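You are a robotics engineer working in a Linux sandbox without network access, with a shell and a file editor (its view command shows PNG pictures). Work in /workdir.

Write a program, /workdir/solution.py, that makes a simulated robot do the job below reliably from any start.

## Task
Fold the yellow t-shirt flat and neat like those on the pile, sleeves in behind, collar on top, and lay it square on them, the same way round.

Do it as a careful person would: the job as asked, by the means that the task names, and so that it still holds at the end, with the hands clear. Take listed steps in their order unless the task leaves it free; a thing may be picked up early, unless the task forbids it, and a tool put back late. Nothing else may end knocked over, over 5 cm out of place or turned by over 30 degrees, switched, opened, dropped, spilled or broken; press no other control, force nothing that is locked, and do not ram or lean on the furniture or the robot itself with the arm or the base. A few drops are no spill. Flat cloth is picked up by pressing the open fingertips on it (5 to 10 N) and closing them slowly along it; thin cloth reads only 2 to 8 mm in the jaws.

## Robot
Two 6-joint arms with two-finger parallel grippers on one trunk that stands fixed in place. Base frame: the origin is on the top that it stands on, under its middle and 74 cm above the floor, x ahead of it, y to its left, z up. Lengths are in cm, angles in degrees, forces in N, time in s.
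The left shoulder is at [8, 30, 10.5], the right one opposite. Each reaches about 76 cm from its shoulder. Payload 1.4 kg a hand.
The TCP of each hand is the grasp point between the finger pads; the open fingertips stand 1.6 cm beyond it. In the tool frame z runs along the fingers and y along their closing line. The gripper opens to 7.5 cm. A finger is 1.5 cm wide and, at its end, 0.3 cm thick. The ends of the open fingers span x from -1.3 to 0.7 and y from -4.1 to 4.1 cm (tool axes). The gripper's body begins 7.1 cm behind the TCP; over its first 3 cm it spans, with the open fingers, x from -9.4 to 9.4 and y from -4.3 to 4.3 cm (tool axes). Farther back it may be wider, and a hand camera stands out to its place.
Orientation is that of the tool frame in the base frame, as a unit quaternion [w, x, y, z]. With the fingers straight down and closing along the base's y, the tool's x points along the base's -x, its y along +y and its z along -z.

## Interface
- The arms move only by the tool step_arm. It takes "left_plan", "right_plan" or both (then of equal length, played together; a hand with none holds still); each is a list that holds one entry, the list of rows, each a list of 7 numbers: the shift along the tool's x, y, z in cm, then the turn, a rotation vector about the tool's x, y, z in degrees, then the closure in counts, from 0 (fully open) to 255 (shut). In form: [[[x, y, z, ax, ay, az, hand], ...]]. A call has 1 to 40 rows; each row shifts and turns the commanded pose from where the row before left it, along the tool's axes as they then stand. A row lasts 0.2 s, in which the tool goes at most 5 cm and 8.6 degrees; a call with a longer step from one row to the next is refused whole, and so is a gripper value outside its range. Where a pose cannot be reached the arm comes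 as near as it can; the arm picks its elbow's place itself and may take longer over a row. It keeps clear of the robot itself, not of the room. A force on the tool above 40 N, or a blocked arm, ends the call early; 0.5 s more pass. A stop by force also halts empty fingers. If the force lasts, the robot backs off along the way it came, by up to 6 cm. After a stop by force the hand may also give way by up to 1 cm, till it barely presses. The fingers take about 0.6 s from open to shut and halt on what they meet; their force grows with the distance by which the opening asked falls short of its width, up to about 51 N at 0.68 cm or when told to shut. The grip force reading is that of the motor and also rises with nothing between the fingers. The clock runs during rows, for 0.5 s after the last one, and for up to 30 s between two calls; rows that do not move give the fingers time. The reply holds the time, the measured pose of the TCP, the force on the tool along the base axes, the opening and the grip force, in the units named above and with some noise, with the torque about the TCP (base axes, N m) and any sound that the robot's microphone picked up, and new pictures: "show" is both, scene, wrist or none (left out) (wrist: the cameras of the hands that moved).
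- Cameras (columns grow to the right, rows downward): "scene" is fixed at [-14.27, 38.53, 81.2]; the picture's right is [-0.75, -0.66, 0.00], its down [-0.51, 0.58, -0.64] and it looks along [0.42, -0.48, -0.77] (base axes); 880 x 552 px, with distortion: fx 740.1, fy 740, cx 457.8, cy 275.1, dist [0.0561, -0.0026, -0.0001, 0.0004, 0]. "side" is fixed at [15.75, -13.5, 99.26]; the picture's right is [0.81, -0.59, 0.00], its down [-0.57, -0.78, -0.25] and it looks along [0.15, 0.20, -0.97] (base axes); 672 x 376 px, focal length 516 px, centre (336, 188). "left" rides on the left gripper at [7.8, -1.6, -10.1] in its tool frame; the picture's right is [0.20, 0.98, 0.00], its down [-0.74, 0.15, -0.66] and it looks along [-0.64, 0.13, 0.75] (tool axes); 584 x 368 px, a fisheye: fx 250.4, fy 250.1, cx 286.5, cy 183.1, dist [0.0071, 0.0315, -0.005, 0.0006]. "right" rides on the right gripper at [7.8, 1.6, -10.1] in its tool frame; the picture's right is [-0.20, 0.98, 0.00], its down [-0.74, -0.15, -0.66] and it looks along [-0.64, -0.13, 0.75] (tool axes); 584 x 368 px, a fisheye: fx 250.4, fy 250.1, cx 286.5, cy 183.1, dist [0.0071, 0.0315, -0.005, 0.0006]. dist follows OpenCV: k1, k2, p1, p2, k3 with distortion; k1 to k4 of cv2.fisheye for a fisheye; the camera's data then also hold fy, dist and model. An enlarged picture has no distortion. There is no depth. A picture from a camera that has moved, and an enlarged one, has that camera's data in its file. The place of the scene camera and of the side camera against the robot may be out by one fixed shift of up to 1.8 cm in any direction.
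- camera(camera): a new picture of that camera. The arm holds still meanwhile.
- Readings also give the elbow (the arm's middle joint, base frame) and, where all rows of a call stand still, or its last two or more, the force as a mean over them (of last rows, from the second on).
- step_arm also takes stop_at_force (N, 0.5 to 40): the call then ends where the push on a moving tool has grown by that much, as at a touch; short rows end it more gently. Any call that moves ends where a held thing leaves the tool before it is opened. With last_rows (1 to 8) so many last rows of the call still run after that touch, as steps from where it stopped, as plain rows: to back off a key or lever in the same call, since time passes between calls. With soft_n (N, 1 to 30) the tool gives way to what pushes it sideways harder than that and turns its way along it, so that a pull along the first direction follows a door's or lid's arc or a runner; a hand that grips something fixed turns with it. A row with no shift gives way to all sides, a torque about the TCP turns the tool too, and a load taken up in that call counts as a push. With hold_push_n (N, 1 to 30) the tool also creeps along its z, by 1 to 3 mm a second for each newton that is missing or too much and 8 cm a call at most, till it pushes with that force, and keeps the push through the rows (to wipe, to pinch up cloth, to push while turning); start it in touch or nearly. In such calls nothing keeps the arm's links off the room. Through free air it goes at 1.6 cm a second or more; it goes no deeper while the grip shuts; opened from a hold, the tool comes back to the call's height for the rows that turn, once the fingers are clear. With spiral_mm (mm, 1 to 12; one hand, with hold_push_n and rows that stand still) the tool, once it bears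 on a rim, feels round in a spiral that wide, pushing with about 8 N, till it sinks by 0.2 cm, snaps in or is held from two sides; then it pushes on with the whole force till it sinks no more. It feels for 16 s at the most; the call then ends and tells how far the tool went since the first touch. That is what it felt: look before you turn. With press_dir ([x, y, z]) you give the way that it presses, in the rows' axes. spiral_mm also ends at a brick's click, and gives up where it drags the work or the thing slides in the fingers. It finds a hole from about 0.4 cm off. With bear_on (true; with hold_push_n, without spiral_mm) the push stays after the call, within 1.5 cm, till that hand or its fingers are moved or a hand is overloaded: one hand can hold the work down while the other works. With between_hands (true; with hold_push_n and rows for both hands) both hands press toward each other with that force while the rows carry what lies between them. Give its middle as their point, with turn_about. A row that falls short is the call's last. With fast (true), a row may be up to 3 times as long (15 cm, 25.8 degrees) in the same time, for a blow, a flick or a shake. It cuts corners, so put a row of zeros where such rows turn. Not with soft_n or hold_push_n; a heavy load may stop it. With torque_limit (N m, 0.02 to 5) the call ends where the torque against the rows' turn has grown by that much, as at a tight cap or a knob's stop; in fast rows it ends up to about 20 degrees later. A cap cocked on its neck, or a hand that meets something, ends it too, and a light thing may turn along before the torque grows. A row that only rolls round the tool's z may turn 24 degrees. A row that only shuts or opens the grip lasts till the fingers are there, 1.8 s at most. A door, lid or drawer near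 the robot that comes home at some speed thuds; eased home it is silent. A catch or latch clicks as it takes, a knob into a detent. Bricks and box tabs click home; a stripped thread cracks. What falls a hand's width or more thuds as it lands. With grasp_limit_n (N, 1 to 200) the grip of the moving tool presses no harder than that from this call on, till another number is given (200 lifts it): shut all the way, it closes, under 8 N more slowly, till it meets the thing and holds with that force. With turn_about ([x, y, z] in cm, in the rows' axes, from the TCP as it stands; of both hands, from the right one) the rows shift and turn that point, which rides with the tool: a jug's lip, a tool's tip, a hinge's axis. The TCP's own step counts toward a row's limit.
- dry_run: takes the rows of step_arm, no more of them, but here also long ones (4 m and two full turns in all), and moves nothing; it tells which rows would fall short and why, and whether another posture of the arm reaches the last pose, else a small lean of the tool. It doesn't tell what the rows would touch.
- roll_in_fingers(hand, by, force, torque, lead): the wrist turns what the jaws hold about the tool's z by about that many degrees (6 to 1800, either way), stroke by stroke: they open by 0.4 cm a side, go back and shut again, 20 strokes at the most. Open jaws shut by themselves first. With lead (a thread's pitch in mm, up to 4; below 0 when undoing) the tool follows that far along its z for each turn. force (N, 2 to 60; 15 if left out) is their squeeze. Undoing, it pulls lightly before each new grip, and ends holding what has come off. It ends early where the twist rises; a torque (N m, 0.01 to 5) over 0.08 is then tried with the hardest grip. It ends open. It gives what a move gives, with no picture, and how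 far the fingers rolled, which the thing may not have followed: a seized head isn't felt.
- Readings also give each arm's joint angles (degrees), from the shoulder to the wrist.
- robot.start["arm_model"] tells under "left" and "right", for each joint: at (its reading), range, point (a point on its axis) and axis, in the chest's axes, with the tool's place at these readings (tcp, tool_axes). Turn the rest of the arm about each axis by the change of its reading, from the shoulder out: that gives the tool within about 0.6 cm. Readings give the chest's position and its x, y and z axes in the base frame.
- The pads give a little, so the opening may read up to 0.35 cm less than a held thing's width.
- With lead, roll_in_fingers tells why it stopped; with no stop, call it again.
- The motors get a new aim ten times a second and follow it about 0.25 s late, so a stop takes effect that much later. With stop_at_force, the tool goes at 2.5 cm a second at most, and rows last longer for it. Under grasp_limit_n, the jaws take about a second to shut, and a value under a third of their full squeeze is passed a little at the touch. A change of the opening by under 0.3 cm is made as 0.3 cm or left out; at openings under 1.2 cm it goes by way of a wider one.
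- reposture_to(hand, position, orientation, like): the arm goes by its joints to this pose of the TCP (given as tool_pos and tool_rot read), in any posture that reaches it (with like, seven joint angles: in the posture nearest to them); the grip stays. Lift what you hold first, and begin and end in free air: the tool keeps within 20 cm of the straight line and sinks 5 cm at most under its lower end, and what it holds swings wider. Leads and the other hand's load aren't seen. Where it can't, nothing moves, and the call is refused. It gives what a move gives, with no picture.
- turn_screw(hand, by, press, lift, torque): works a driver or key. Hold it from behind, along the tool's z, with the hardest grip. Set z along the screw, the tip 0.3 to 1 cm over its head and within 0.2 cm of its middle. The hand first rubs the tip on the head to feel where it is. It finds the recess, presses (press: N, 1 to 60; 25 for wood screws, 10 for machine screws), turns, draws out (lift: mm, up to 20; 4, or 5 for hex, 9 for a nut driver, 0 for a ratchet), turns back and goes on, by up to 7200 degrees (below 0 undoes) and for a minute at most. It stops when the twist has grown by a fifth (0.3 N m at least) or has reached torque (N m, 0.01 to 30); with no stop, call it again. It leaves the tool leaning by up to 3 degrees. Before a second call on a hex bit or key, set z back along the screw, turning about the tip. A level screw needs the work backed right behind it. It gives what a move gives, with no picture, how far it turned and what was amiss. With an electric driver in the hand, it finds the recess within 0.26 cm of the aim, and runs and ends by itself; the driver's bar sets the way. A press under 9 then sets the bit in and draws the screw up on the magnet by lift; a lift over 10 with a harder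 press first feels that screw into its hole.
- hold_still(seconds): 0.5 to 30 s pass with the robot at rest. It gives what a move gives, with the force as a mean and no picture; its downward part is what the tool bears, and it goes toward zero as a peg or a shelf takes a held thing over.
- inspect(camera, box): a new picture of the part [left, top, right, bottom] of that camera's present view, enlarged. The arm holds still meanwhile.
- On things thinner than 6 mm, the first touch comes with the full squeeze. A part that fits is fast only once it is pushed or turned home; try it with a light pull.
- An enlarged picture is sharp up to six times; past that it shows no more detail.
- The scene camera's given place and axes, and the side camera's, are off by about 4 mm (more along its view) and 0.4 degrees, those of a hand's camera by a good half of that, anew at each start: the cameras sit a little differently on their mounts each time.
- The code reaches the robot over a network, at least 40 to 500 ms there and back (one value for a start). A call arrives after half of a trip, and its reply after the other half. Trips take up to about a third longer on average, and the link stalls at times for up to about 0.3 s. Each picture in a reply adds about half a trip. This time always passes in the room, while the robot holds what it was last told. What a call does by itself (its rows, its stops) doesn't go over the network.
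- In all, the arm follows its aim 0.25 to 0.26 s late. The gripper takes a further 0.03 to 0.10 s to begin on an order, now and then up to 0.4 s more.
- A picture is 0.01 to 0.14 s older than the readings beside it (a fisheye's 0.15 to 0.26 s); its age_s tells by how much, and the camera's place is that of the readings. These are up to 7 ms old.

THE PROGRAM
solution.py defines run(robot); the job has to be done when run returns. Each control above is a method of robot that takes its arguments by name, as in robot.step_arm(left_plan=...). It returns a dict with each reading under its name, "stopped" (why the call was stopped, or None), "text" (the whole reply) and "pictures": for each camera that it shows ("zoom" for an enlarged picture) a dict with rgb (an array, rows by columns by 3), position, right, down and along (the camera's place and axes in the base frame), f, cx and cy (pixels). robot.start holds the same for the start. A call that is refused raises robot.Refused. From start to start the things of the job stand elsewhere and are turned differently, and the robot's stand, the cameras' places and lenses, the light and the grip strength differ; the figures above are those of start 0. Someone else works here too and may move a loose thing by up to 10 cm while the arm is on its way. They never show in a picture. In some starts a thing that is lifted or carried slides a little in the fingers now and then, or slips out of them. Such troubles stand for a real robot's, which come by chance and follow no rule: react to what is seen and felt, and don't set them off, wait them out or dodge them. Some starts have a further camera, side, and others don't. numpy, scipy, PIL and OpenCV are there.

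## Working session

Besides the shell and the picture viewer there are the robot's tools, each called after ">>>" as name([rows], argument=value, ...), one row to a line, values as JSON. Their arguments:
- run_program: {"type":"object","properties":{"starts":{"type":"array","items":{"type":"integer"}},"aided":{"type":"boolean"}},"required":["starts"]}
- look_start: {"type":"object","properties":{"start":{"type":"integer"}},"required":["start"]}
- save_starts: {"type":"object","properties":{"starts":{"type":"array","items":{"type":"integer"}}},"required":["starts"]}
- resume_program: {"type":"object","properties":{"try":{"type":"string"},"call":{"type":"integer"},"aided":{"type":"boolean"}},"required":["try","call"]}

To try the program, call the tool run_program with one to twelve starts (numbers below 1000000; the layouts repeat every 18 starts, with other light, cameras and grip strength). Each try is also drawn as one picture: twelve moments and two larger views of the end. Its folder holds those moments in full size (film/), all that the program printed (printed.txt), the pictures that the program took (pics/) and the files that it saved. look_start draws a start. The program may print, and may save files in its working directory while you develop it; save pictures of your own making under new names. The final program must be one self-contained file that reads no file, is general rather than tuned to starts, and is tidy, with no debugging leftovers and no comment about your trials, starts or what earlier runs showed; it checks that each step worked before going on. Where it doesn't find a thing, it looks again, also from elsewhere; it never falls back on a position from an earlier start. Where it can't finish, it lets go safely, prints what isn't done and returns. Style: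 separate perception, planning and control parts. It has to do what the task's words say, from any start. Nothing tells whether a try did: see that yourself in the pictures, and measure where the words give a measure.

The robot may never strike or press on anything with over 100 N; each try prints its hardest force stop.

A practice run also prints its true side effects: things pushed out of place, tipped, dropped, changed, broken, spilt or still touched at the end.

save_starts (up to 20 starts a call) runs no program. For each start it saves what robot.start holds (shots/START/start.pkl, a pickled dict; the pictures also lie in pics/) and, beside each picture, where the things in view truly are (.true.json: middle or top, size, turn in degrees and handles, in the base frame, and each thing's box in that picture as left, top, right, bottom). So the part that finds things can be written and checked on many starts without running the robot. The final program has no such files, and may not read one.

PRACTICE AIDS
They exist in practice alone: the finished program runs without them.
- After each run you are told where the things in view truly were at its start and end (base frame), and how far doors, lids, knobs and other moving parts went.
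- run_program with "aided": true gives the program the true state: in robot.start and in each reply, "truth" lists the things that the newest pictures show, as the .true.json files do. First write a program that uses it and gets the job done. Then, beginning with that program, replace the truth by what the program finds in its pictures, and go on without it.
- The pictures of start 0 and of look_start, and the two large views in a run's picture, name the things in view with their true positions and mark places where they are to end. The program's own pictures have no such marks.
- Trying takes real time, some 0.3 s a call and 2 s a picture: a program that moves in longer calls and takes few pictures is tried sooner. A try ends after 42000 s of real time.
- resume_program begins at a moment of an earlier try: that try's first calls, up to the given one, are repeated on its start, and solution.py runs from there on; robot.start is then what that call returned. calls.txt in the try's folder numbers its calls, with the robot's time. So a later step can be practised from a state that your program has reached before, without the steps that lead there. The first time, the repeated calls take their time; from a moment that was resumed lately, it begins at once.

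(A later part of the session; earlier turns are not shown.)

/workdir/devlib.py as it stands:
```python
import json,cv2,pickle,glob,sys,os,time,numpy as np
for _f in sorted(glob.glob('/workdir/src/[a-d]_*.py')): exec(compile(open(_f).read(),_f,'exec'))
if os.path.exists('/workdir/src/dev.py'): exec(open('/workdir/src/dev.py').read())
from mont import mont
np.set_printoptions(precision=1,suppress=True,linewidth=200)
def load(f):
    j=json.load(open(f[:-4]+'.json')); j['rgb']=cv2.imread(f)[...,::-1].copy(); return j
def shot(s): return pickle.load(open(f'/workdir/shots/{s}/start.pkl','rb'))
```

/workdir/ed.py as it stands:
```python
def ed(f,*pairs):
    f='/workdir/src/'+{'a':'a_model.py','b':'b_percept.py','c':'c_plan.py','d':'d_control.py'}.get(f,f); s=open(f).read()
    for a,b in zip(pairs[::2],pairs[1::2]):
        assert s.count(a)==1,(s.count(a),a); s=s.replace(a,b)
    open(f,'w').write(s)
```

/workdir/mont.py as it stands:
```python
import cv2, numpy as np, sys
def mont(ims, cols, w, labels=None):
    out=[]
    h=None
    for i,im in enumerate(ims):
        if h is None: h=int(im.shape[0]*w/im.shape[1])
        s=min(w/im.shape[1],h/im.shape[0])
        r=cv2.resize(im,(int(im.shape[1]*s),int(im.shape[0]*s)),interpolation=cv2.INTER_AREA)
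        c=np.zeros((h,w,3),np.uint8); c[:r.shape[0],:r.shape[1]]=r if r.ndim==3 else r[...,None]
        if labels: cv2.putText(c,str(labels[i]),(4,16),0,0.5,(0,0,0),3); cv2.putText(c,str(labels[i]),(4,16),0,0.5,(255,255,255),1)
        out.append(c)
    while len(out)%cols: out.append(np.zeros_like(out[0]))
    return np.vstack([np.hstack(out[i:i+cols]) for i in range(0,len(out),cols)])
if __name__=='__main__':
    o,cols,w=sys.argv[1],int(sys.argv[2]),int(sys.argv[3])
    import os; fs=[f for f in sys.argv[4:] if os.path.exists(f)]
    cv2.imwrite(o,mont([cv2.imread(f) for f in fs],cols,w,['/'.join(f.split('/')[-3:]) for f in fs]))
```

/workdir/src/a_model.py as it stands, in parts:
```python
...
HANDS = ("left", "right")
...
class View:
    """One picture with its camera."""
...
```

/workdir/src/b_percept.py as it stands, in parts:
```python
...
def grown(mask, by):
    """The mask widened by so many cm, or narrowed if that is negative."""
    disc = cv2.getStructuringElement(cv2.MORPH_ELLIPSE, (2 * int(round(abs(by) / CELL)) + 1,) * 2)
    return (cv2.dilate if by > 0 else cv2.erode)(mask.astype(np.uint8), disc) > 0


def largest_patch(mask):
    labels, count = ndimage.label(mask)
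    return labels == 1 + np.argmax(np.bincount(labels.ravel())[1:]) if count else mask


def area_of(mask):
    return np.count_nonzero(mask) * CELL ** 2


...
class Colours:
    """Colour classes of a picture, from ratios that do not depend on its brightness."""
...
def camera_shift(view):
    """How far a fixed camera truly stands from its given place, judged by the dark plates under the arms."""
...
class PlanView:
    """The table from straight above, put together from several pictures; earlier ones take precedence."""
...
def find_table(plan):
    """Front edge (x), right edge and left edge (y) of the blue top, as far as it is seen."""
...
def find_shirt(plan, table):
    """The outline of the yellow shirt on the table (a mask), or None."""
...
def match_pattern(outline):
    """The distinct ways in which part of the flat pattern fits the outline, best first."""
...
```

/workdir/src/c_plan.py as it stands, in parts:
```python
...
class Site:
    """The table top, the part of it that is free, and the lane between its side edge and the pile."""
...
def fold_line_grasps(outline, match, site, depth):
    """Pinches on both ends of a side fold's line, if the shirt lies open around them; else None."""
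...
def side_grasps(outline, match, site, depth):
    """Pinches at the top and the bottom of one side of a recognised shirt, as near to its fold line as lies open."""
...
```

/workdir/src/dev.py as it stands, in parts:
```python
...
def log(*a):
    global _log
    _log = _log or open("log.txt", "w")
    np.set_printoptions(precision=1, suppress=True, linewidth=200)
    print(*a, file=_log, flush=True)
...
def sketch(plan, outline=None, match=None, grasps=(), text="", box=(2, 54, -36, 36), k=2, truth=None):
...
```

View /workdir/tmp/a.jpg

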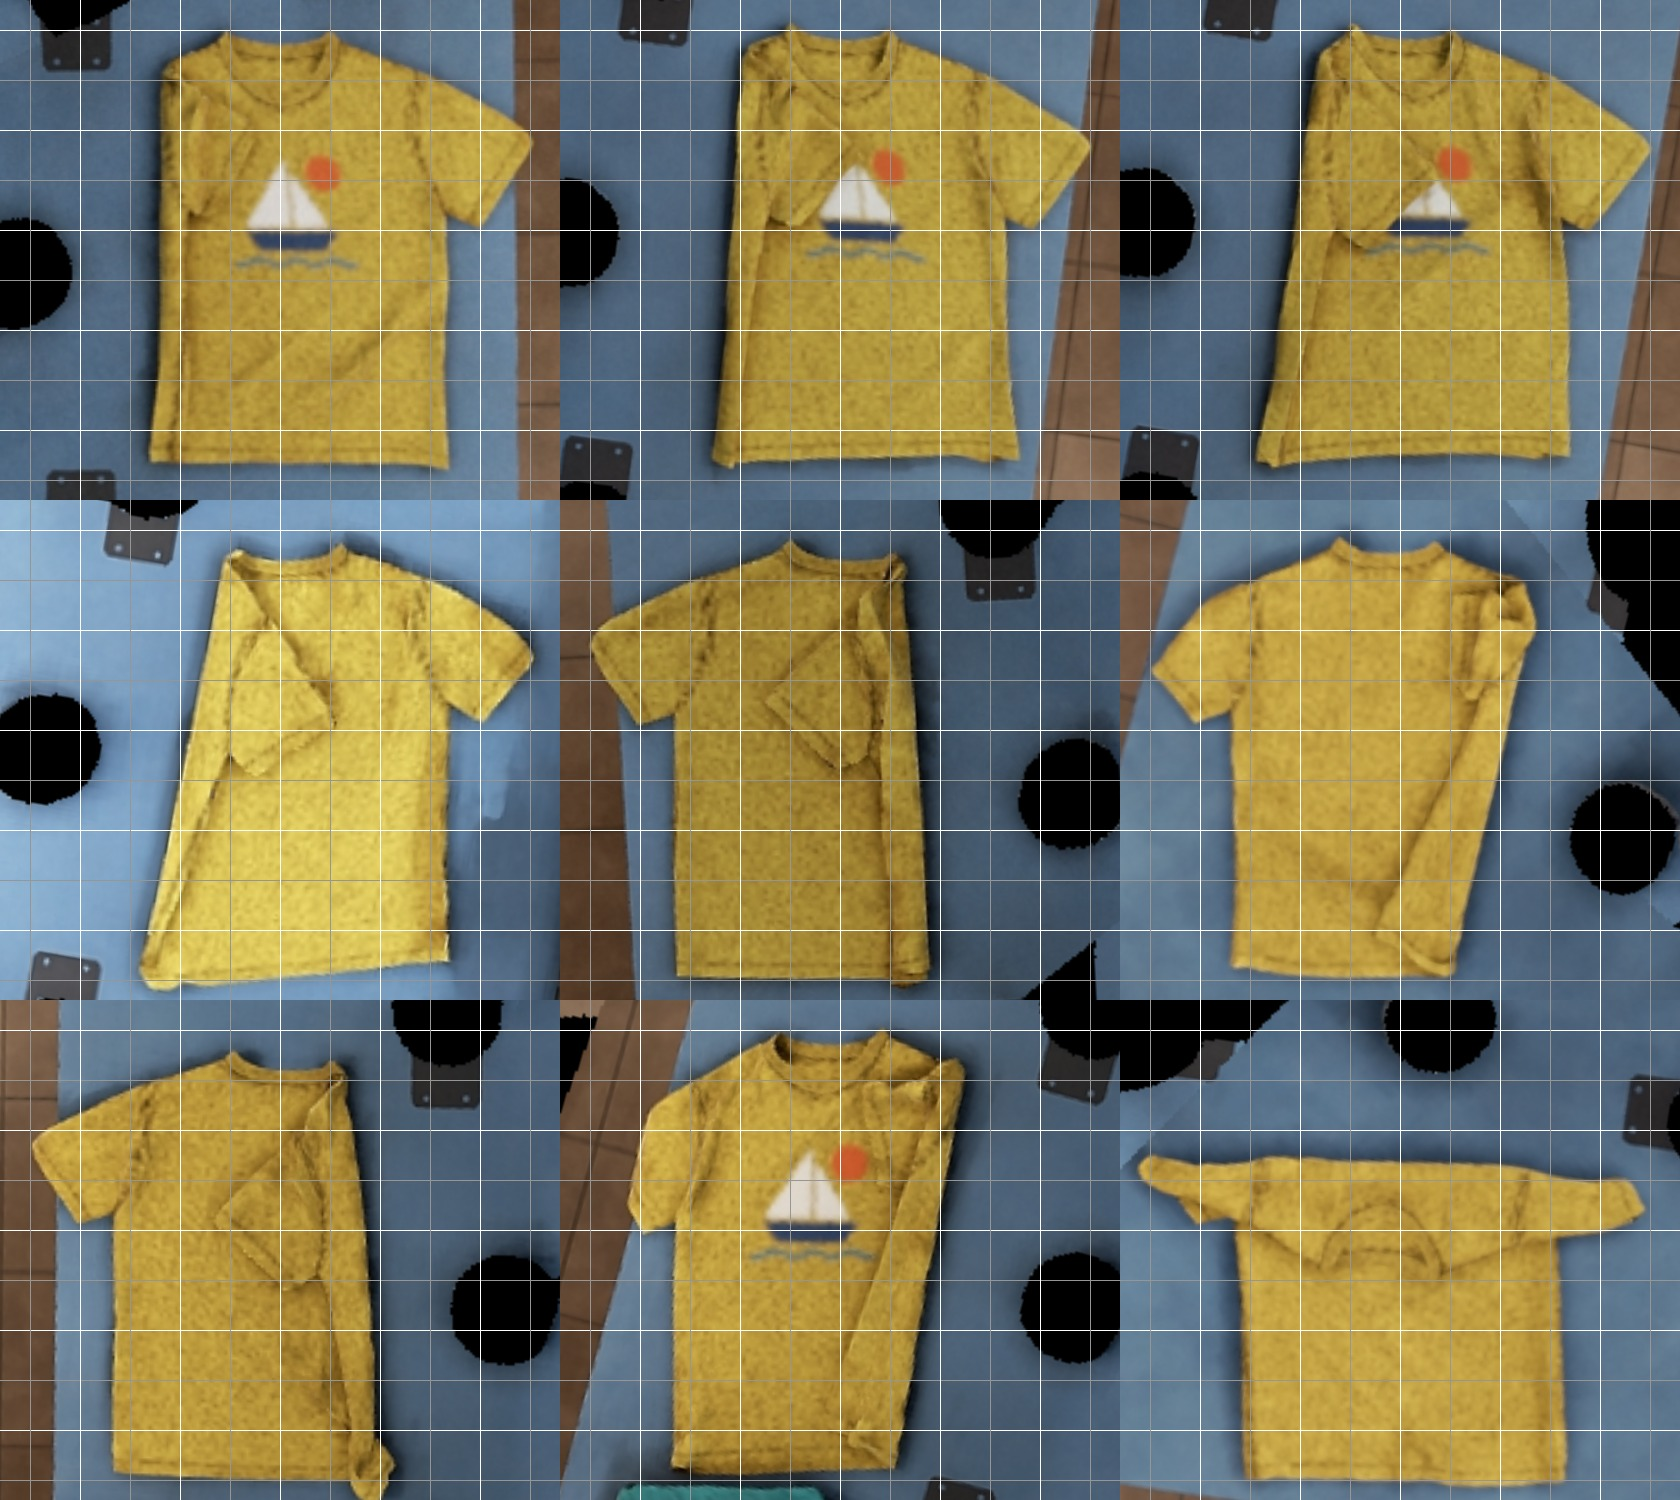

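```bash
cd /workdir && cat > tmp/lay.py <<'E'
exec(open('devlib.py').read())
for s in range(18):
    T={}
    for f in glob.glob(f'shots/{s}/pics/*.true.json'):
        j=json.load(open(f)); j=j if isinstance(j,list) else j.get('things',j)
        for t in j: T[t['name']]=t
    st=shot(s); views=[View(st['pictures'][c],camera_shift(View(st['pictures'][c]))) for c in ('side','scene') if c in st['pictures']]
    p=PlanView(views,[],0)
    print(s,[c for c in st['pictures'] if c not in HANDS],np.round(find_table(p)),{n[:12]:(t.get('middle') or t.get('centre') or t.get('center'),t.get('turn',t.get('yaw'))) for n,t in T.items() if 'red' not in n})
print(T)
E
python tmp/lay.py; grep -h TROUBLE runs/008*/log.txt | cut -c1-150 | sort | uniq -c; sed -n 1,200p runs/008_start11/log.txt | tail -42 | cut -c1-220
```

```text
0 ['scene', 'side'] [ 50. -34.  78.] {'yellow t-shi': ([24.2, 17.5, 3.6], None), 'folded teal ': ([24.0, 51.3, 3.1], 87.0)}
1 ['scene', 'side'] [ 50. -45.  76.] {'yellow t-shi': ([21.8, 1.8, 3.6], None), 'folded teal ': ([29.3, 37.1, 3.1], 97.0)}
2 ['scene', 'side'] [ 44. -40.  80.] {'yellow t-shi': ([18.4, 9.7, 3.6], None), 'folded teal ': ([22.6, 55.8, 3.1], 79.0)}
3 ['scene', 'side'] [ 45. -40.  60.] {'yellow t-shi': ([21.1, 12.8, 3.6], None), 'folded teal ': ([25.7, 53.1, 3.1], 115.0)}
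4 ['scene', 'side'] [ 50. -44.  75.] {'yellow t-shi': ([22.9, 13.6, 3.6], None), 'folded teal ': ([29.6, 41.6, 3.1], 61.0)}
5 ['scene', 'side'] [ 45. -40.  80.] {'yellow t-shi': ([18.6, 6.3, 3.6], None), 'folded teal ': ([18.0, 56.5, 3.1], 82.0)}
6 ['scene', 'side'] [ 51. -36.  84.] {'yellow t-shi': ([27.6, 12.0, 3.6], None), 'folded teal ': ([22.9, 51.5, 3.1], 111.0)}
7 ['scene', 'side'] [ 45. -40.  80.] {'yellow t-shi': ([19.2, 14.5, 3.6], None), 'folded teal ': ([14.0, 50.5, 3.1], 65.0)}
8 ['scene', 'side'] [ 50. -45.  75.] {'yellow t-shi': ([21.7, 1.7, 3.6], None), 'folded teal ': ([29.6, 50.5, 3.1], 111.0)}
9 ['scene', 'side'] [ 55. -80.  40.] {'yellow t-shi': ([20.6, -13.6, 3.6], None), 'sun cap': ([43.0, -64.0, 4.7], -20.0), 'folded teal ': ([7.5, -55.1, 3.1], -85.0)}
10 ['scene', 'side'] [ 45. -50.  69.] {'yellow t-shi': ([18.2, 6.5, 3.6], None), 'folded teal ': ([24.9, 44.8, 3.1], 93.0)}
11 ['scene', 'side'] [ 45. -50.  66.] {'yellow t-shi': ([20.9, -3.6, 3.6], None), 'folded teal ': ([26.5, 34.2, 3.1], 91.0)}
12 ['scene', 'side'] [ 46. -40.  81.] {'yellow t-shi': ([22.8, 16.3, 3.6], None), 'folded teal ': ([17.7, 57.3, 3.1], 99.0)}
13 ['scene', 'side'] [ 50. -44.  75.] {'yellow t-shi': ([25.9, 9.7, 3.6], None), 'folded teal ': ([30.0, 35.5, 3.1], 110.0)}
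14 ['scene', 'side'] [ 50. -34.  65.] {'yellow t-shi': ([27.5, 13.2, 3.6], None), 'folded teal ': ([21.2, 49.9, 3.1], 103.0)}
15 ['scene', 'side'] [ 45. -40.  78.] {'yellow t-shi': ([19.7, 7.1, 3.6], None), 'folded teal ': ([24.2, 48.2, 3.1], 99.0)}
16 ['scene', 'side'] [ 50. -45.  75.] {'yellow t-shi': ([25.1, 10.5, 3.6], None), 'folded teal ': ([28.2, 37.3, 3.1], 85.0)}
17 ['scene', 'side'] [ 45. -37.  80.] {'yellow t-shi': ([16.6, 7.1, 3.6], None), 'folded teal ': ([24.7, 54.4, 3.1], 112.0)}
{'yellow t-shirt': {'name': 'yellow t-shirt', 'centre': [16.6, 7.1, 3.6], 'corners': [[5.8, 4.3, 0.2], [23.1, -3.2, 0.2], [24.0, 11.5, 1.1], [14.6, 17.1, 0.3]], 'top_z': 10.9, 'own_corners': [[17.3, 7.8, 2.4], [16.8, 8.6, 0.1], [14.1, 3.0, 0.1], [15.8, 17.3, 0.1]], 'lies_open': 0.18, 'neck': [9.9, 9.4, 0.5]}, 'folded teal t-shirt': {'name': 'folded teal t-shirt', 'centre': [24.7, 54.4, 3.1], 'size': [18.9, 22.9, 2.1], 'yaw': 112.0, 'tilt': 0, 'foot_top_z': [2.1, 4.2], 'box': [428, -92, 585, 167]}, 'folded red t-shirt': {'name': 'folded red t-shirt', 'centre': [24.5, 55.1, 1.0], 'size': [18.9, 22.9, 2.1], 'yaw': 109.0, 'tilt': 0, 'foot_top_z': [-0.2, 2.2], 'box': [427, -80, 572, 160]}}
     11 TROUBLE a hand holds no cloth
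      4 TROUBLE a pose was out of reach
      1 TROUBLE stopped in row 10 (left hand): the force on the tool passed its limit at 55 N (the readings are from after the stop); the commanded pose is no
      1 TROUBLE stopped in row 12 (left hand): the force on the tool passed its limit at 47 N (the readings are from after the stop); the commanded pose is no
      1 TROUBLE stopped in row 15 (left hand): the force on the tool passed its limit at 40 N (the readings are from after the stop); the commanded pose is no
      2 TROUBLE stopped in row 15 (right hand): the held thing left the tool; the commanded pose is now the measured one
      1 TROUBLE stopped in row 16 (right hand): the held thing left the tool; the commanded pose is now the measured one
      1 TROUBLE stopped in row 24 (left hand): the held thing left the tool; the commanded pose is now the measured one
      1 TROUBLE stopped in row 6 (left hand): the held thing left the tool; the commanded pose is now the measured one
t=96.6 rows 12 sim 3.4 real 41 
    left aim [15.5 19.8  1.5 -9.2  0.   0.   0. ] err [-0.  -0.8  0.3] w 0.2 F [1.8, -1.2, -0.5]
    right aim [ 17.  -21.4   1.5  18.8   0.  -15.    0. ] err [-0.2  1.1  0.3] w 0.17 F [0.2, 1.5, -0.1]
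      truth [[33.0, 26.1, 0.5], [20.1, 17.9, 0.6], [25.3, -17.1, 1.1], [47.0, -3.4, -4.4]] neck [30.2, -19.2, 0.2] open 0.74 top 2.9
t=99.0 rows 7 sim 2.4 real 23 
    left aim [ 31.   40.   14.  -10.    0.    0.    4.5] err [ 0.  0. -0.] w 4.47 F [-3.0, -0.9, -2.9]
    right aim [ 31.  -40.   14.   10.    0.    0.    4.5] err [-0.3 -0.6 -0.1] w 4.49 F [-3.4, 0.3, -1.8]
      truth [[33.1, 26.2, 0.5], [20.3, 17.9, 0.6], [25.2, -16.3, 1.2], [46.9, -3.4, -4.4]] neck [29.9, -19.0, 0.2] open 0.75 top 3.5
== s06 fold [46, 31, 29] A1139 P40 t99 [(array([ 37.9, -14.3]), 195, 4.0), (array([27.8, 23.6]), 195, 4.0)]
t=110.2 rows 17 sim 11.2 real 148 
    left aim [ 27.8  23.6   3.  -75.1   0.   -0.    0. ] err [ 0.1  0.1 -0.6] w 0.35 F [-0.7, 1.0, -1.2]
    right aim [ 37.9 -14.3   3.  104.9  -0.    0.    0. ] err [-0.2  0.  -1.1] w 0.29 F [-0.8, -0.3, -1.5]
      truth [[31.5, 25.8, 1.6], [22.9, 18.2, 0.6], [26.9, -15.9, 1.3], [47.0, -4.6, -4.2]] neck [31.9, -18.3, 0.2] open 0.69 top 3.6
t=112.8 rows 7 sim 2.6 real 43 
    left aim [ 36.5  19.8  40.  -90.    0.    0.    0. ] err [-0.2 -0.7 -0. ] w 0.32 F [-0.3, -0.7, -2.8]
    right aim [ 36.5 -21.6  40.   90.    0.    0.    0. ] err [-0.   0.6  0.1] w 0.29 F [0.3, 1.9, 2.8]
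      truth [[38.2, 19.5, 35.8], [34.0, 17.6, 19.2], [31.1, -13.6, 9.9], [40.2, -13.7, 26.0]] neck [37.8, -22.4, 31.7] open 0.19 top 41.2
t=113.9 rows 1 sim 1.1 real 14 
    left aim [ 36.5  19.8  40.  -90.    0.    0.    0. ] err [-0.2 -1.1 -0. ] w 0.32 F [-0.3, -3.1, -0.3]
    right aim [ 36.5 -26.6  40.   90.    0.    0.    0. ] err [ 0.   1.7 -0.6] w 0.29 F [0.5, 5.4, 3.8]
      truth [[39.6, 17.4, 38.8], [34.1, 15.3, 19.4], [32.7, -14.8, 9.7], [39.3, -14.9, 26.1]] neck [37.5, -25.0, 31.1] open 0.18 top 41.1
t=115.0 rows 1 sim 1.1 real 15 
    left aim [ 36.5  22.   40.  -90.    0.    0.    0. ] err [ 0.5 -3.4 -0.6] w 0.29 F [0.5, -8.5, 3.7]
    right aim [ 36.5 -29.3  40.   90.    0.    0.    0. ] err [ 0.5  3.  -0.6] w 0.29 F [1.5, 7.5, 3.5]
      truth [[39.4, 16.4, 40.3], [34.8, 14.0, 18.9], [32.5, -15.8, 10.1], [40.4, -15.9, 26.5]] neck [38.3, -25.9, 31.4] open 0.18 top 40.9
flap 1.0 crease 22.0
t=118.4 rows 12 sim 3.4 real 42 
    left aim [ 17.   19.8  13.5 -90.    0.    0.    0. ] err [ 0.8 -0.8  0.3] w 0.29 F [1.3, -1.7, 0.7]
    right aim [ 18.3 -23.4  13.5  90.    0.    0.    0. ] err [0.6 0.5 0.4] w 0.29 F [0.6, 1.4, 1.1]
      truth [[20.7, 18.0, 11.9], [23.8, 16.2, 0.2], [30.5, -14.4, 0.2], [22.0, -14.7, 1.2]] neck [19.0, -24.6, 6.3] open 0.32 top 15.4
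      truth [[20.7, 18.0, 11.9], [23.8, 16.2, 0.2], [30.5, -14.4, 0.2], [22.1, -14.7, 1.1]] neck [19.0, -24.6, 6.3] open 0.32 top 15.3
== s07 phase1 []
t=123.1 rows 12 sim 4.7 real 37 
    left aim [ 40.5  19.8   1.8 -90.    0.    0.    0. ] err [-0.7 -0.6  0.1] w 0.29 F [-3.9, -0.2, -0.9]
    right aim [ 40.5 -23.4   1.8  90.    0.    0.    0. ] err [-0.5  0.6  0.1] w 0.29 F [-5.0, 0.2, -0.2]
      truth [[39.9, 18.1, 0.2], [25.3, 16.5, 0.1], [30.6, -14.2, 0.1], [27.2, -15.0, 2.1]] neck [33.2, -23.8, 0.2] open 0.53 top 4.3
== s08 phase2 []
t=127.1 rows 9 sim 4.0 real 18 
    left aim [ 31.   40.   14.  -10.    0.    0.    4.5] err [ 0.8  0.4 -0.1] w 4.52 F [2.6, 1.3, 1.5]
    right aim [ 31.  -40.   14.   10.    0.    0.    4.5] err [ 0.7 -0.5 -0.2] w 4.52 F [3.4, -1.8, 1.9]
      truth [[40.1, 16.2, 0.2], [25.6, 16.1, 0.2], [30.6, -14.3, 0.1], [27.1, -15.2, 2.0]] neck [33.0, -24.1, 0.2] open 0.55 top 4.1
== s09 folded []
```

```bash
cd /workdir && ls runs/008_start11/film runs/008_start11/pics | head -70; cat runs/008_start11/printed.txt | tail; python - <<'E'
import cv2,glob,numpy as np
fs=sorted(glob.glob('/workdir/runs/008_start11/pics/*scene.png'))
print(fs[-3:])
from mont import mont
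cv2.imwrite('tmp/a.jpg',mont([cv2.imread(f) for f in fs[-4:]],2,880),[1,92])
E
```

```text
runs/008_start11/film:
00_0s.png
01_4s.png
02_19s.png
03_35s.png
04_48s.png
05_61s.png
06_78s.png
07_85s.png
08_99s.png
09_110s.png
10_124s.png
11_129s.png

runs/008_start11/pics:
000_left.json
000_left.png
000_right.json
000_right.png
000_scene.json
000_scene.png
000_side.json
000_side.png
002_side.json
002_side.png
003_scene.json
003_scene.png
004_side.json
004_side.png
005_scene.json
005_scene.png
011_side.json
011_side.png
012_scene.json
012_scene.png
018_side.json
018_side.png
019_scene.json
019_scene.png
030_side.json
030_side.png
031_scene.json
031_scene.png
041_side.json
041_side.png
042_scene.json
042_scene.png
050_side.json
050_side.png
051_scene.json
051_scene.png
059_side.json
059_side.png
060_scene.json
060_scene.png
062_side.json
062_side.png
063_scene.json
063_scene.png
065_side.json
065_side.png
066_scene.json
066_scene.png
['/workdir/runs/008_start11/pics/060_scene.png', '/workdir/runs/008_start11/pics/063_scene.png', '/workdir/runs/008_start11/pics/066_scene.png']
```

View /workdir/tmp/a.jpg

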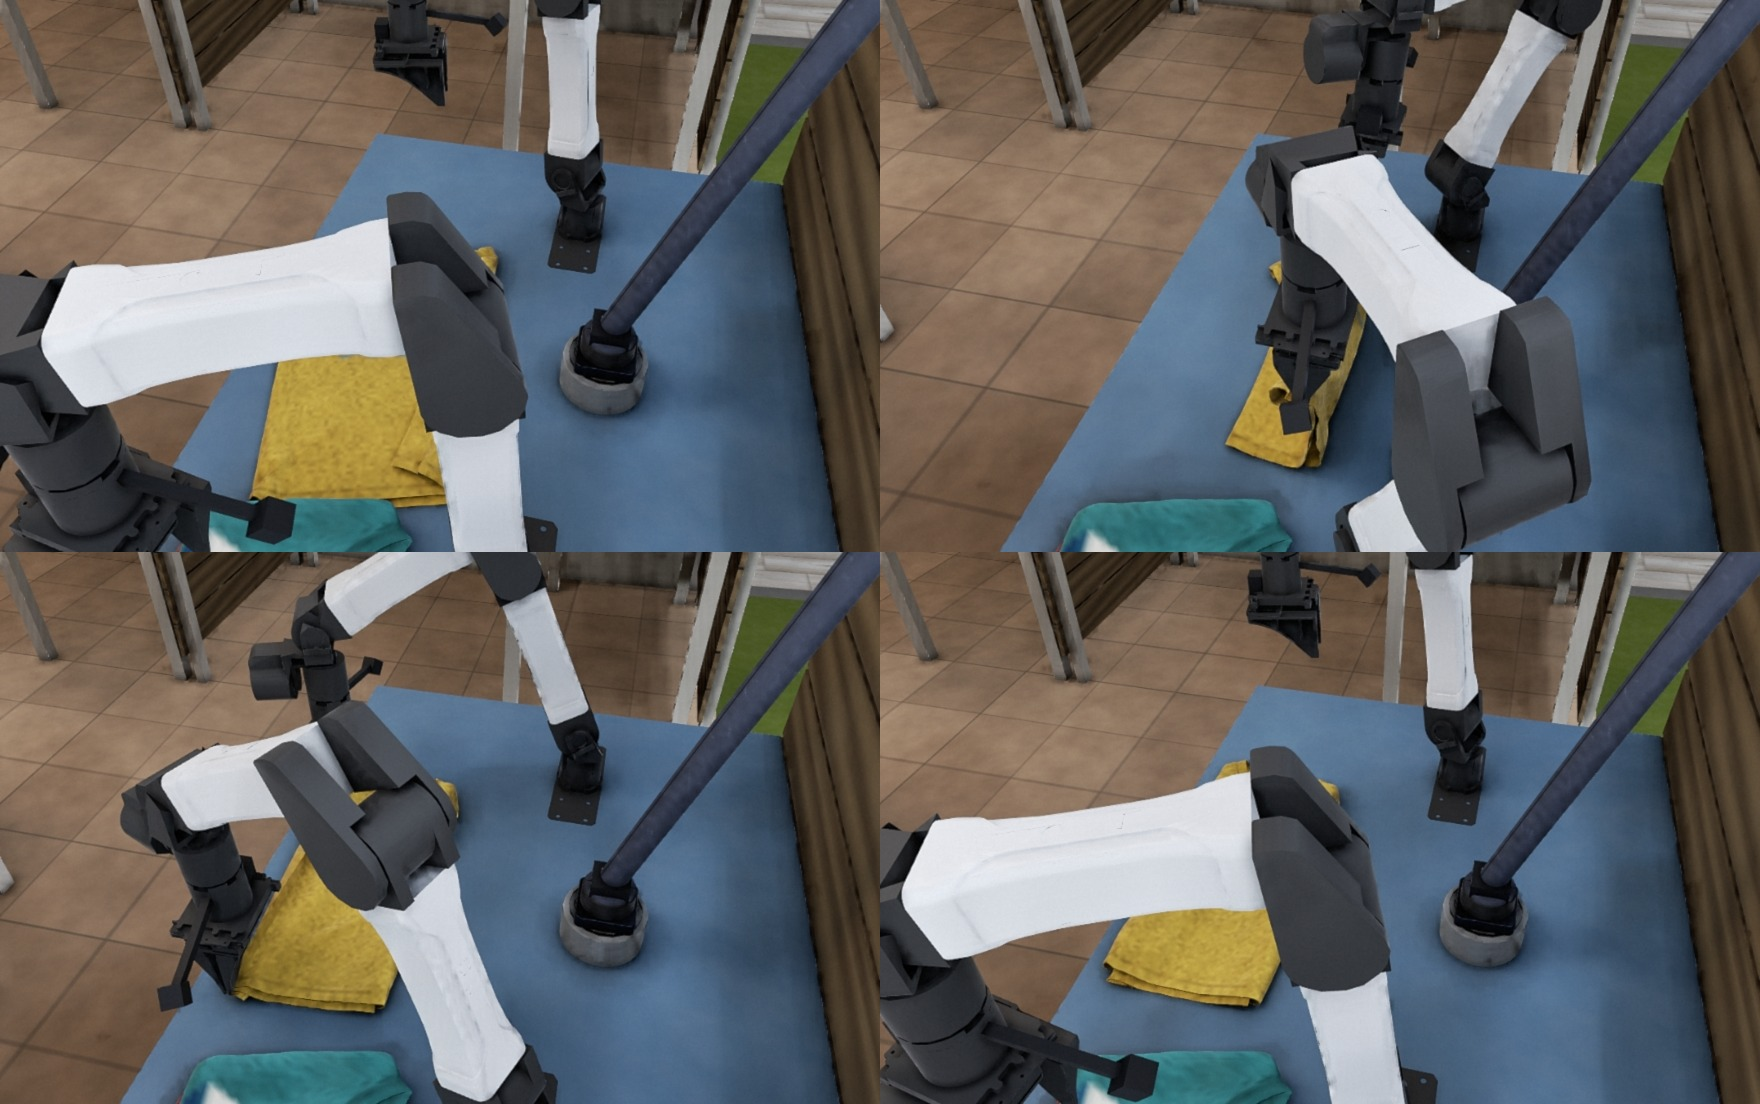

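View /workdir/runs/008_start11/film.png

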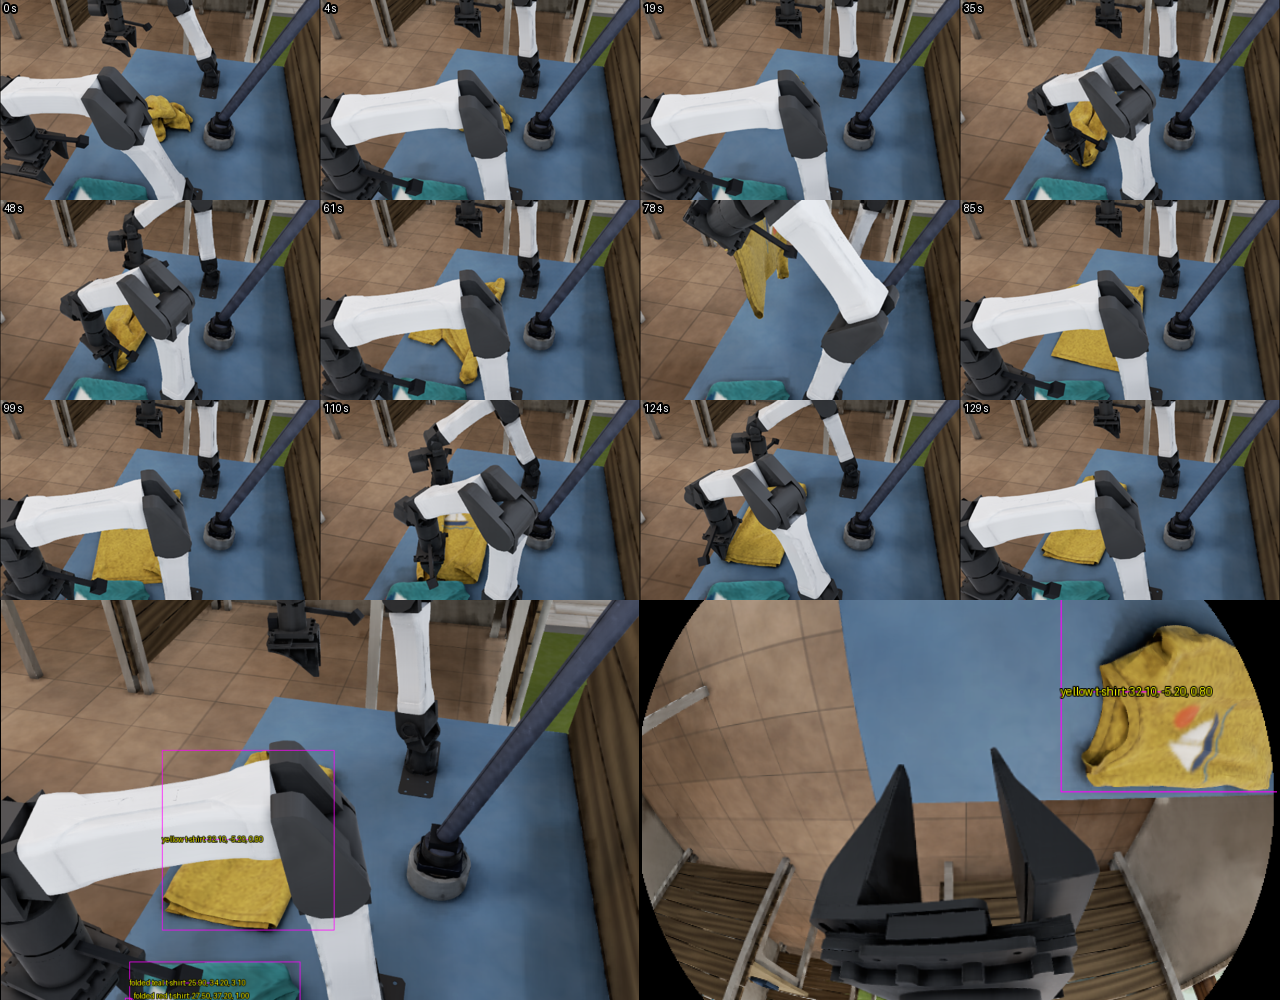

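```bash
cd /workdir && cat > troubles.py <<'E'
"""troubles.py RUN [pattern]: list troubles, montage of the sketches before"""
import sys,glob,re,cv2
from mont import mont
ims=[];L=[]
for d in sorted(glob.glob(f'runs/{sys.argv[1]}_start*')):
    ls=[l.rstrip() for l in open(d+'/log.txt') if 'truth' not in l]
    for i,l in enumerate(ls):
        if l.startswith('TROUBLE') and (len(sys.argv)<3 or re.search(sys.argv[2],l)):
            s=max(j for j in range(i) if ls[j].startswith('==')); t=max(j for j in range(i) if ls[j].startswith('t='))
            n=sum(x.startswith('t=') for x in ls[s:i])
            print(d.split('start')[1],ls[s][3:13],'call',n,l[8:75]); 
            for x in ls[t+1:i]: print('    ',re.sub(r'\s+',' ',x)[:120])
            ims.append(cv2.imread(f'{d}/{ls[s][3:6]}.jpg')); L.append(d.split('start')[1]+' '+ls[s][3:6]+' '+l[8:50])
if ims: cv2.imwrite('tmp/a.jpg',mont(ims,5 if len(ims)>12 else 4,380 if len(ims)>12 else 440,L),[1,88])
E
python troubles.py 008
```

```text
1 s04 corner call 1 stopped in row 16 (right hand): the held thing left the tool; the c
      left aim [29.1 21.8 3. -6.3 0. -0. 0. ] err [-0.3 -0.1 -0.5] w 0.3 F [0.6, -0.8, -1.5]
      right aim [ 23.6 -19.1 3. -51.5 0. -0. 0. ] err [-0.4 0. -0.5] w 0.0 F [-0.2, -1.3, -1.4]
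10 s01 corner call 1 a hand holds no cloth
      left aim [ 7.2 8.1 3. -113. -5.9 -13.8 0. ] err [ 0.2 -0.1 -0.3] w 0.0 F [-0.2, -0.4, -2.0]
10 s02 corner call 1 stopped in row 15 (left hand): the force on the tool passed its lim
      left aim [ 7.6 7.6 3. -113.6 -9. -20.6 0. ] err [ 0.7 0.3 -2.2] w 1.2 F [0.9, 0.2, 1.2]
10 s03 corner call 1 a hand holds no cloth
      left aim [ 9.1 6.7 3. 54. -13.2 -18.2 0. ] err [-0.3 0.1 -0.4] w 0.0 F [0.1, -0.3, -1.5]
10 s09 side [ call 1 a pose was out of reach
      left aim [ 14.7 19.6 3. -134.1 -0. -0. 0. ] err [-0.2 0.6 -1.5] w 4.75 F [-0.5, 1.0, 1.5]
      right aim [ 15.1 -21.5 3. -21.6 0. -0. 0. ] err [ 0. -0.2 -1.9] w 4.78 F [0.0, -0.2, 2.2]
15 s01 corner call 1 a hand holds no cloth
      left aim [ 9.1 6.8 3. -108.7 -7.2 -21.3 0. ] err [ 0.2 -0.3 -0.5] w 0.0 F [-0.4, 0.0, -0.9]
15 s02 corner call 1 a hand holds no cloth
      left aim [ 8.5 4.5 3. -113.1 -11.8 -27.6 0. ] err [ 0.2 -0.3 -0.3] w 0.0 F [-0.3, 0.1, -1.2]
2 s01 corner call 1 a pose was out of reach
      left aim [ 7.9 6.5 3. -109.4 -7.5 -21.2 0. ] err [-0.6 1.5 -2.2] w 4.76 F [-1.8, 5.7, 17.7]
2 s05 corner call 1 a pose was out of reach
      left aim [ 14.7 21.1 3. -128. 4.6 5.9 0. ] err [ 1.1 -0.6 -2.8] w 4.76 F [-4.8, 0.0, 14.9]
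      right aim [37. -6.9 3. 75. 0. 0. 0. ] err [-0.3 0.4 -2.5] w 4.79 F [-0.2, 1.1, 6.1]
2 s07 corner call 1 stopped in row 10 (left hand): the force on the tool passed its lim
      left aim [13.4 13.4 3. 62.6 0. 0. 0. ] err [-1. 0.9 -2.5] w 4.76 F [1.6, 2.6, 4.7]
      right aim [ 39.9 -13.4 3. 73.8 0. 0. 0. ] err [-0.5 -0.4 -2.7] w 3.5 F [0.8, -0.1, 2.4]
2 s08 corner call 1 stopped in row 12 (left hand): the force on the tool passed its lim
      left aim [13.9 13.2 3. 63.3 0. 0. 0. ] err [-1.6 1.5 -2.5] w 1.19 F [-0.7, 1.8, 2.7]
      right aim [ 39.5 -13.5 3. 71.3 0. 0. 0. ] err [-0.2 0.3 -2.7] w 1.26 F [0.2, 0.4, 2.5]
3 s01 corner call 1 a pose was out of reach
      left aim [ 10.6 16.2 3. -120.3 -0. -0. 0. ] err [ 0.2 0.1 -1.9] w 4.8 F [0.5, -0.5, 1.9]
3 s06 side [ call 1 stopped in row 15 (right hand): the held thing left the tool; the c
      left aim [17.3 20. 3. -6.8 -7.4 0.9 0. ] err [-0.3 -0.2 -0.8] w 0.35 F [-0.3, 1.1, -1.1]
      right aim [ 17.1 -23.5 3. -27.4 0. -0. 0. ] err [-0.3 0. -0.6] w 0.0 F [0.0, -0.1, -1.6]
4 s01 corner call 1 a hand holds no cloth
      left aim [ 12.2 11.7 3. -96.3 0.8 7.5 0. ] err [ 0.3 -0.2 -0.5] w 0.0 F [0.1, -0.6, -1.9]
4 s04 corner call 2 stopped in row 6 (left hand): the held thing left the tool; the com
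      left aim [ 29. 23. 3. -16.9 0. 0. 0. ] err [ 0.1 -21.5 34. ] w 0.0 F [0.1, 0.8, -0.1]
5 s01 corner call 1 a hand holds no cloth
      left aim [ 8. 8.1 3. -114.7 -6.3 -13.6 0. ] err [ 0.2 -0. -0.6] w 0.0 F [0.3, 0.0, -1.5]
5 s06 corner call 1 a hand holds no cloth
      left aim [ 35.4 8. 3. -56.3 0. -0. 0. ] err [-0.5 -0.2 -1.2] w 0.26 F [0.0, -0.9, -2.8]
      right aim [ 22.7 -21.6 3. 53.6 -4.4 -6. 0. ] err [-0.1 0.2 -0.6] w 0.0 F [0.2, 0.5, -1.4]
6 s01 corner call 1 a hand holds no cloth
      left aim [16.9 13.1 3. 70. 0. 0. 0. ] err [-0.1 -0.1 -0.3] w 0.0 F [1.2, 1.7, -1.4]
6 s02 corner call 2 stopped in row 24 (left hand): the held thing left the tool; the co
      left aim [ 29. 23. 3. -16.9 0. 0. 0. ] err [-0. 0.1 0.3] w 0.0 F [1.6, -0.7, 0.6]
6 s06 side [ call 1 stopped in row 15 (right hand): the held thing left the tool; the c
      left aim [16. 20.5 3. 34.3 0. 0. 0. ] err [-0.1 -0.2 -0.2] w 0.18 F [-0.3, 0.3, -2.1]
      right aim [ 18.1 -20.3 3. -37.2 0. -0. 0. ] err [ 0.1 -0.1 -0.4] w 0.0 F [-0.3, -0.5, -1.0]
8 s01 corner call 1 a hand holds no cloth
      left aim [11.7 5.8 3. 51.1 -4.7 -5.8 0. ] err [ 0.1 0.1 -0.6] w 0.0 F [1.4, -0.7, -2.1]
8 s04 corner call 1 a hand holds no cloth
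      left aim [ 31.7 24.7 3. -62.4 0. -0. 0. ] err [-0. -0. -0.8] w 0.06 F [-0.6, -0.4, -1.0]
      right aim [ 32.7 -19.8 3. -17.6 0. -0. 0. ] err [-0.1 0.3 -0.7] w 0.27 F [0.1, 0.6, -0.6]
9 s06 corner call 1 a hand holds no cloth
      left aim [15.6 21.5 3. 46. -5.2 -5.4 0. ] err [ 0.1 -0.2 -0.3] w 0.0 F [0.8, -0.2, -0.9]
      right aim [43.1 -9.9 3. 73.9 0. 0. 0. ] err [-0.1 0.5 -0.6] w 0.27 F [-2.1, -1.0, -1.2]
```

View /workdir/tmp/a.jpg

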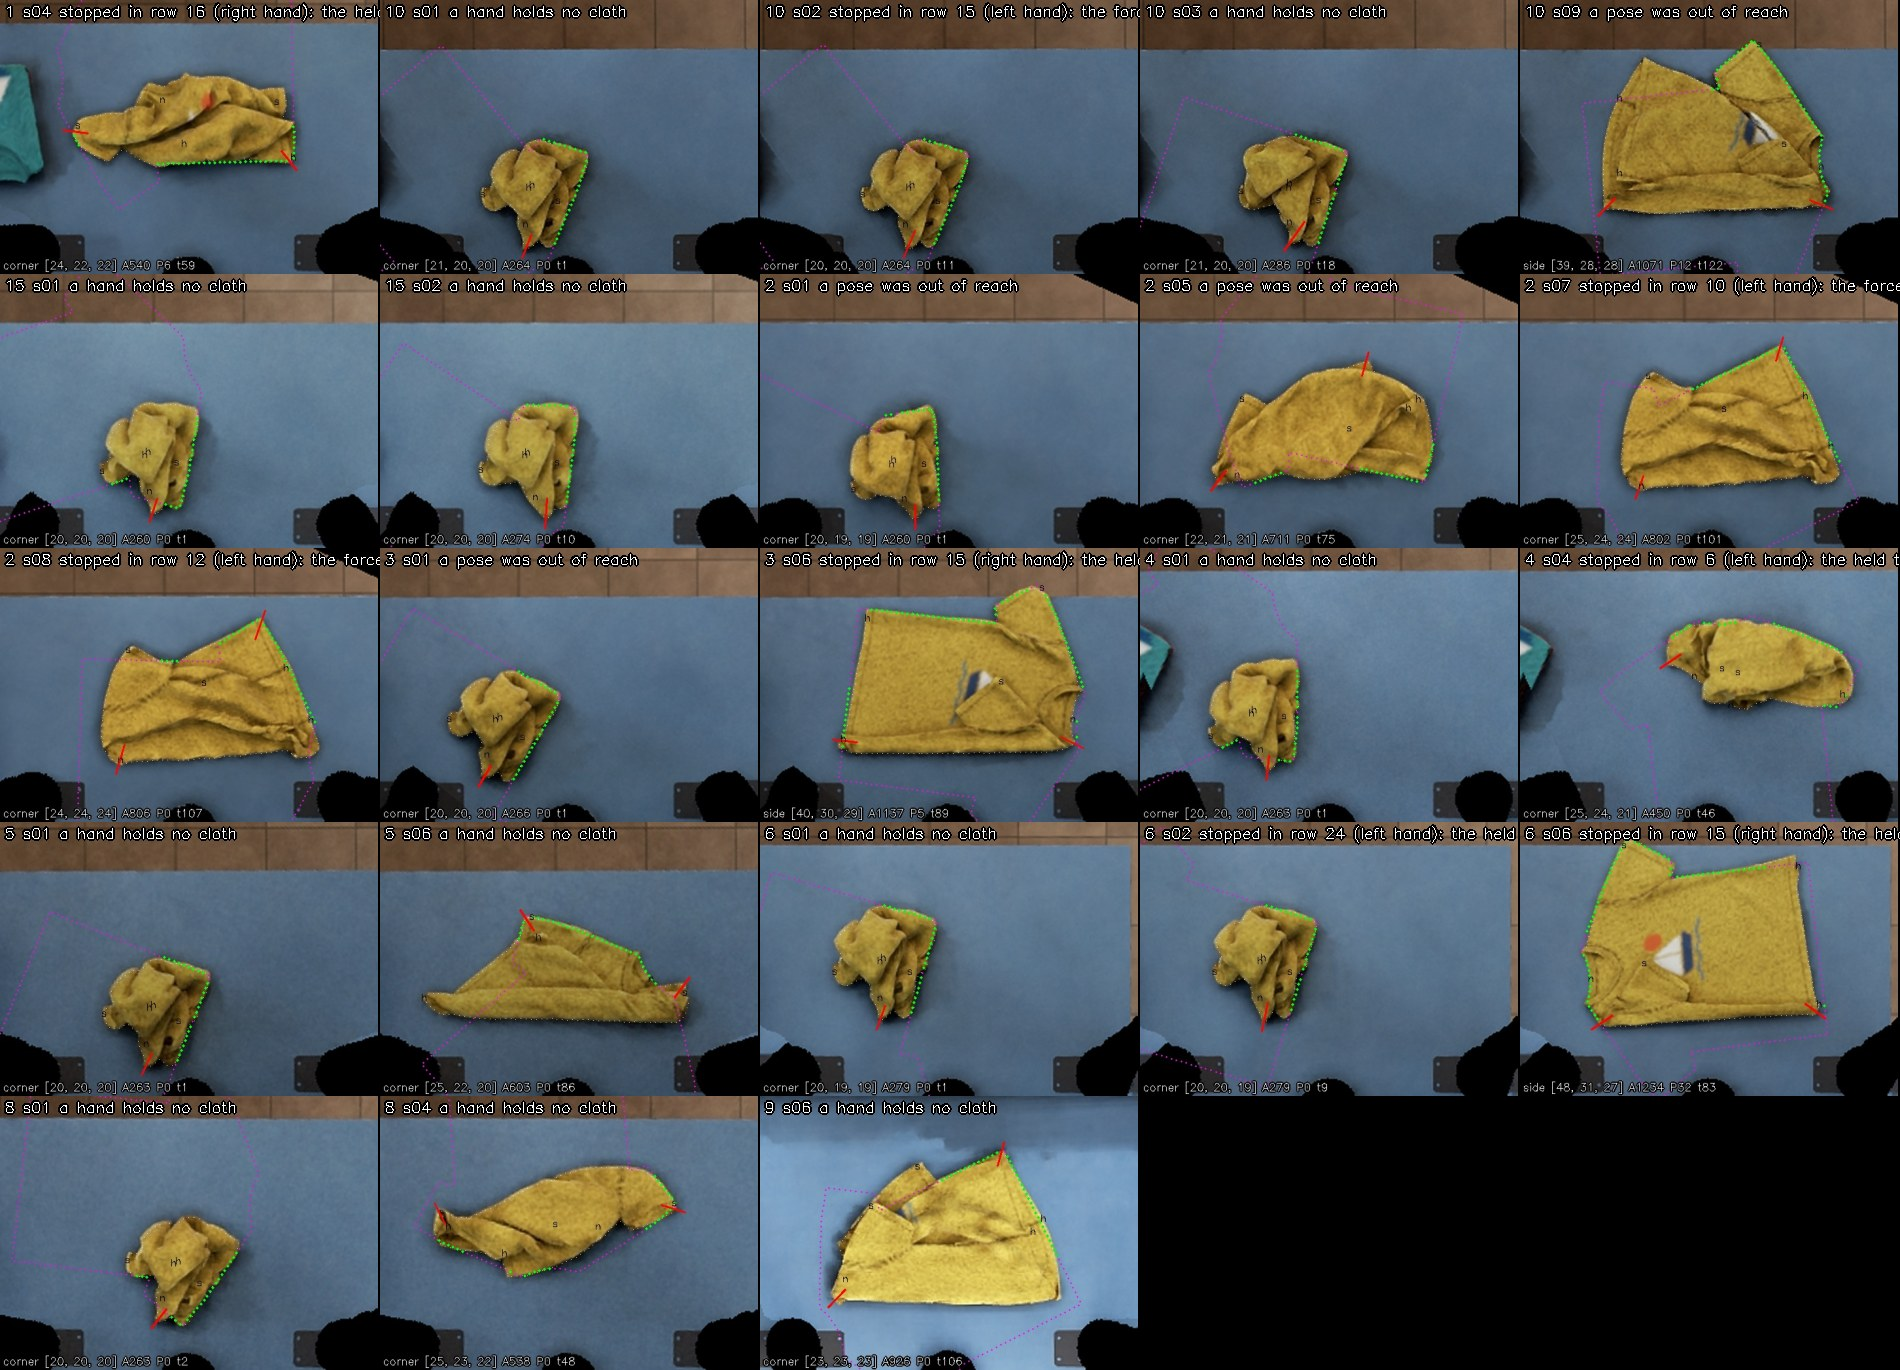

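```bash
cd /workdir && python - <<'E'
from ed import ed
ed('a','LENGTH = 45.0','LENGTH = 43.2',
 '(0.0, 5.35), (11.3, 25.2), (19.2, 20.0), (18.5, 16.7), (LENGTH, 16.5)','(0.0, 5.1), (11.0, 25.1), (19.1, 19.7), (17.6, 16.2), (LENGTH, 16.2)',
 '(7.7, 20.0), (4.4, 13.8), self.NECK]','(4.4, 13.5), (1.7, 6.9), self.NECK]',
 '(0.9, 2.5), (1.1, 0.0), (0.9, -2.5)','(1.0, 2.8), (1.2, 0.0), (1.0, -2.8)')
ed('c','[[2.1, side','[[2.7, side')
E
cat > replan.py <<'E'
"""replan.py RUN minarea : re-run recognition on saved states"""
exec(open('devlib.py').read())
class P: pass
def plan_of(f):
    z=np.load(f); p=P(); p.rgb=z['rgb']; p.seen=z['seen']; return p,z['truth']
ims=[];L=[]
for f in sorted(glob.glob(f'runs/{sys.argv[1]}_start*/s??.npz')):
    p,t=plan_of(f); site=Site(find_table(p),grown(largest_patch(grown(Colours(p.rgb).teal & p.seen, -1.0)),2))
    o=find_shirt(p,site.table)
    if o is None or area_of(o.mask)<int(sys.argv[2]): continue
    ms=match_pattern(o); m=ms[0]
    known = m.score > 28 and m.score > max([x.score for x in ms[1:]], default=0) + 2.5
    g=known and fold_line_grasps(o,m,site,2.7); k='fold'
    if not g: g=known and side_grasps(o,m,site,2.7); k='side'
    if not g: g=[];k='-'
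    ims.append(sketch(p,o,m,g,f'{k} {[round(x.score) for x in ms[:3]]} P{area_of(o.printed):.0f}',truth=dict(own_corners=t[:4].tolist(),neck=t[4].tolist()) if len(t) else None)); L.append(f.split('start')[1][:-4])
print(len(ims))
cv2.imwrite('tmp/a.jpg',mont(ims[:42],6,330,L),[1,88])
E
python replan.py 008 700
```

```text
49
```

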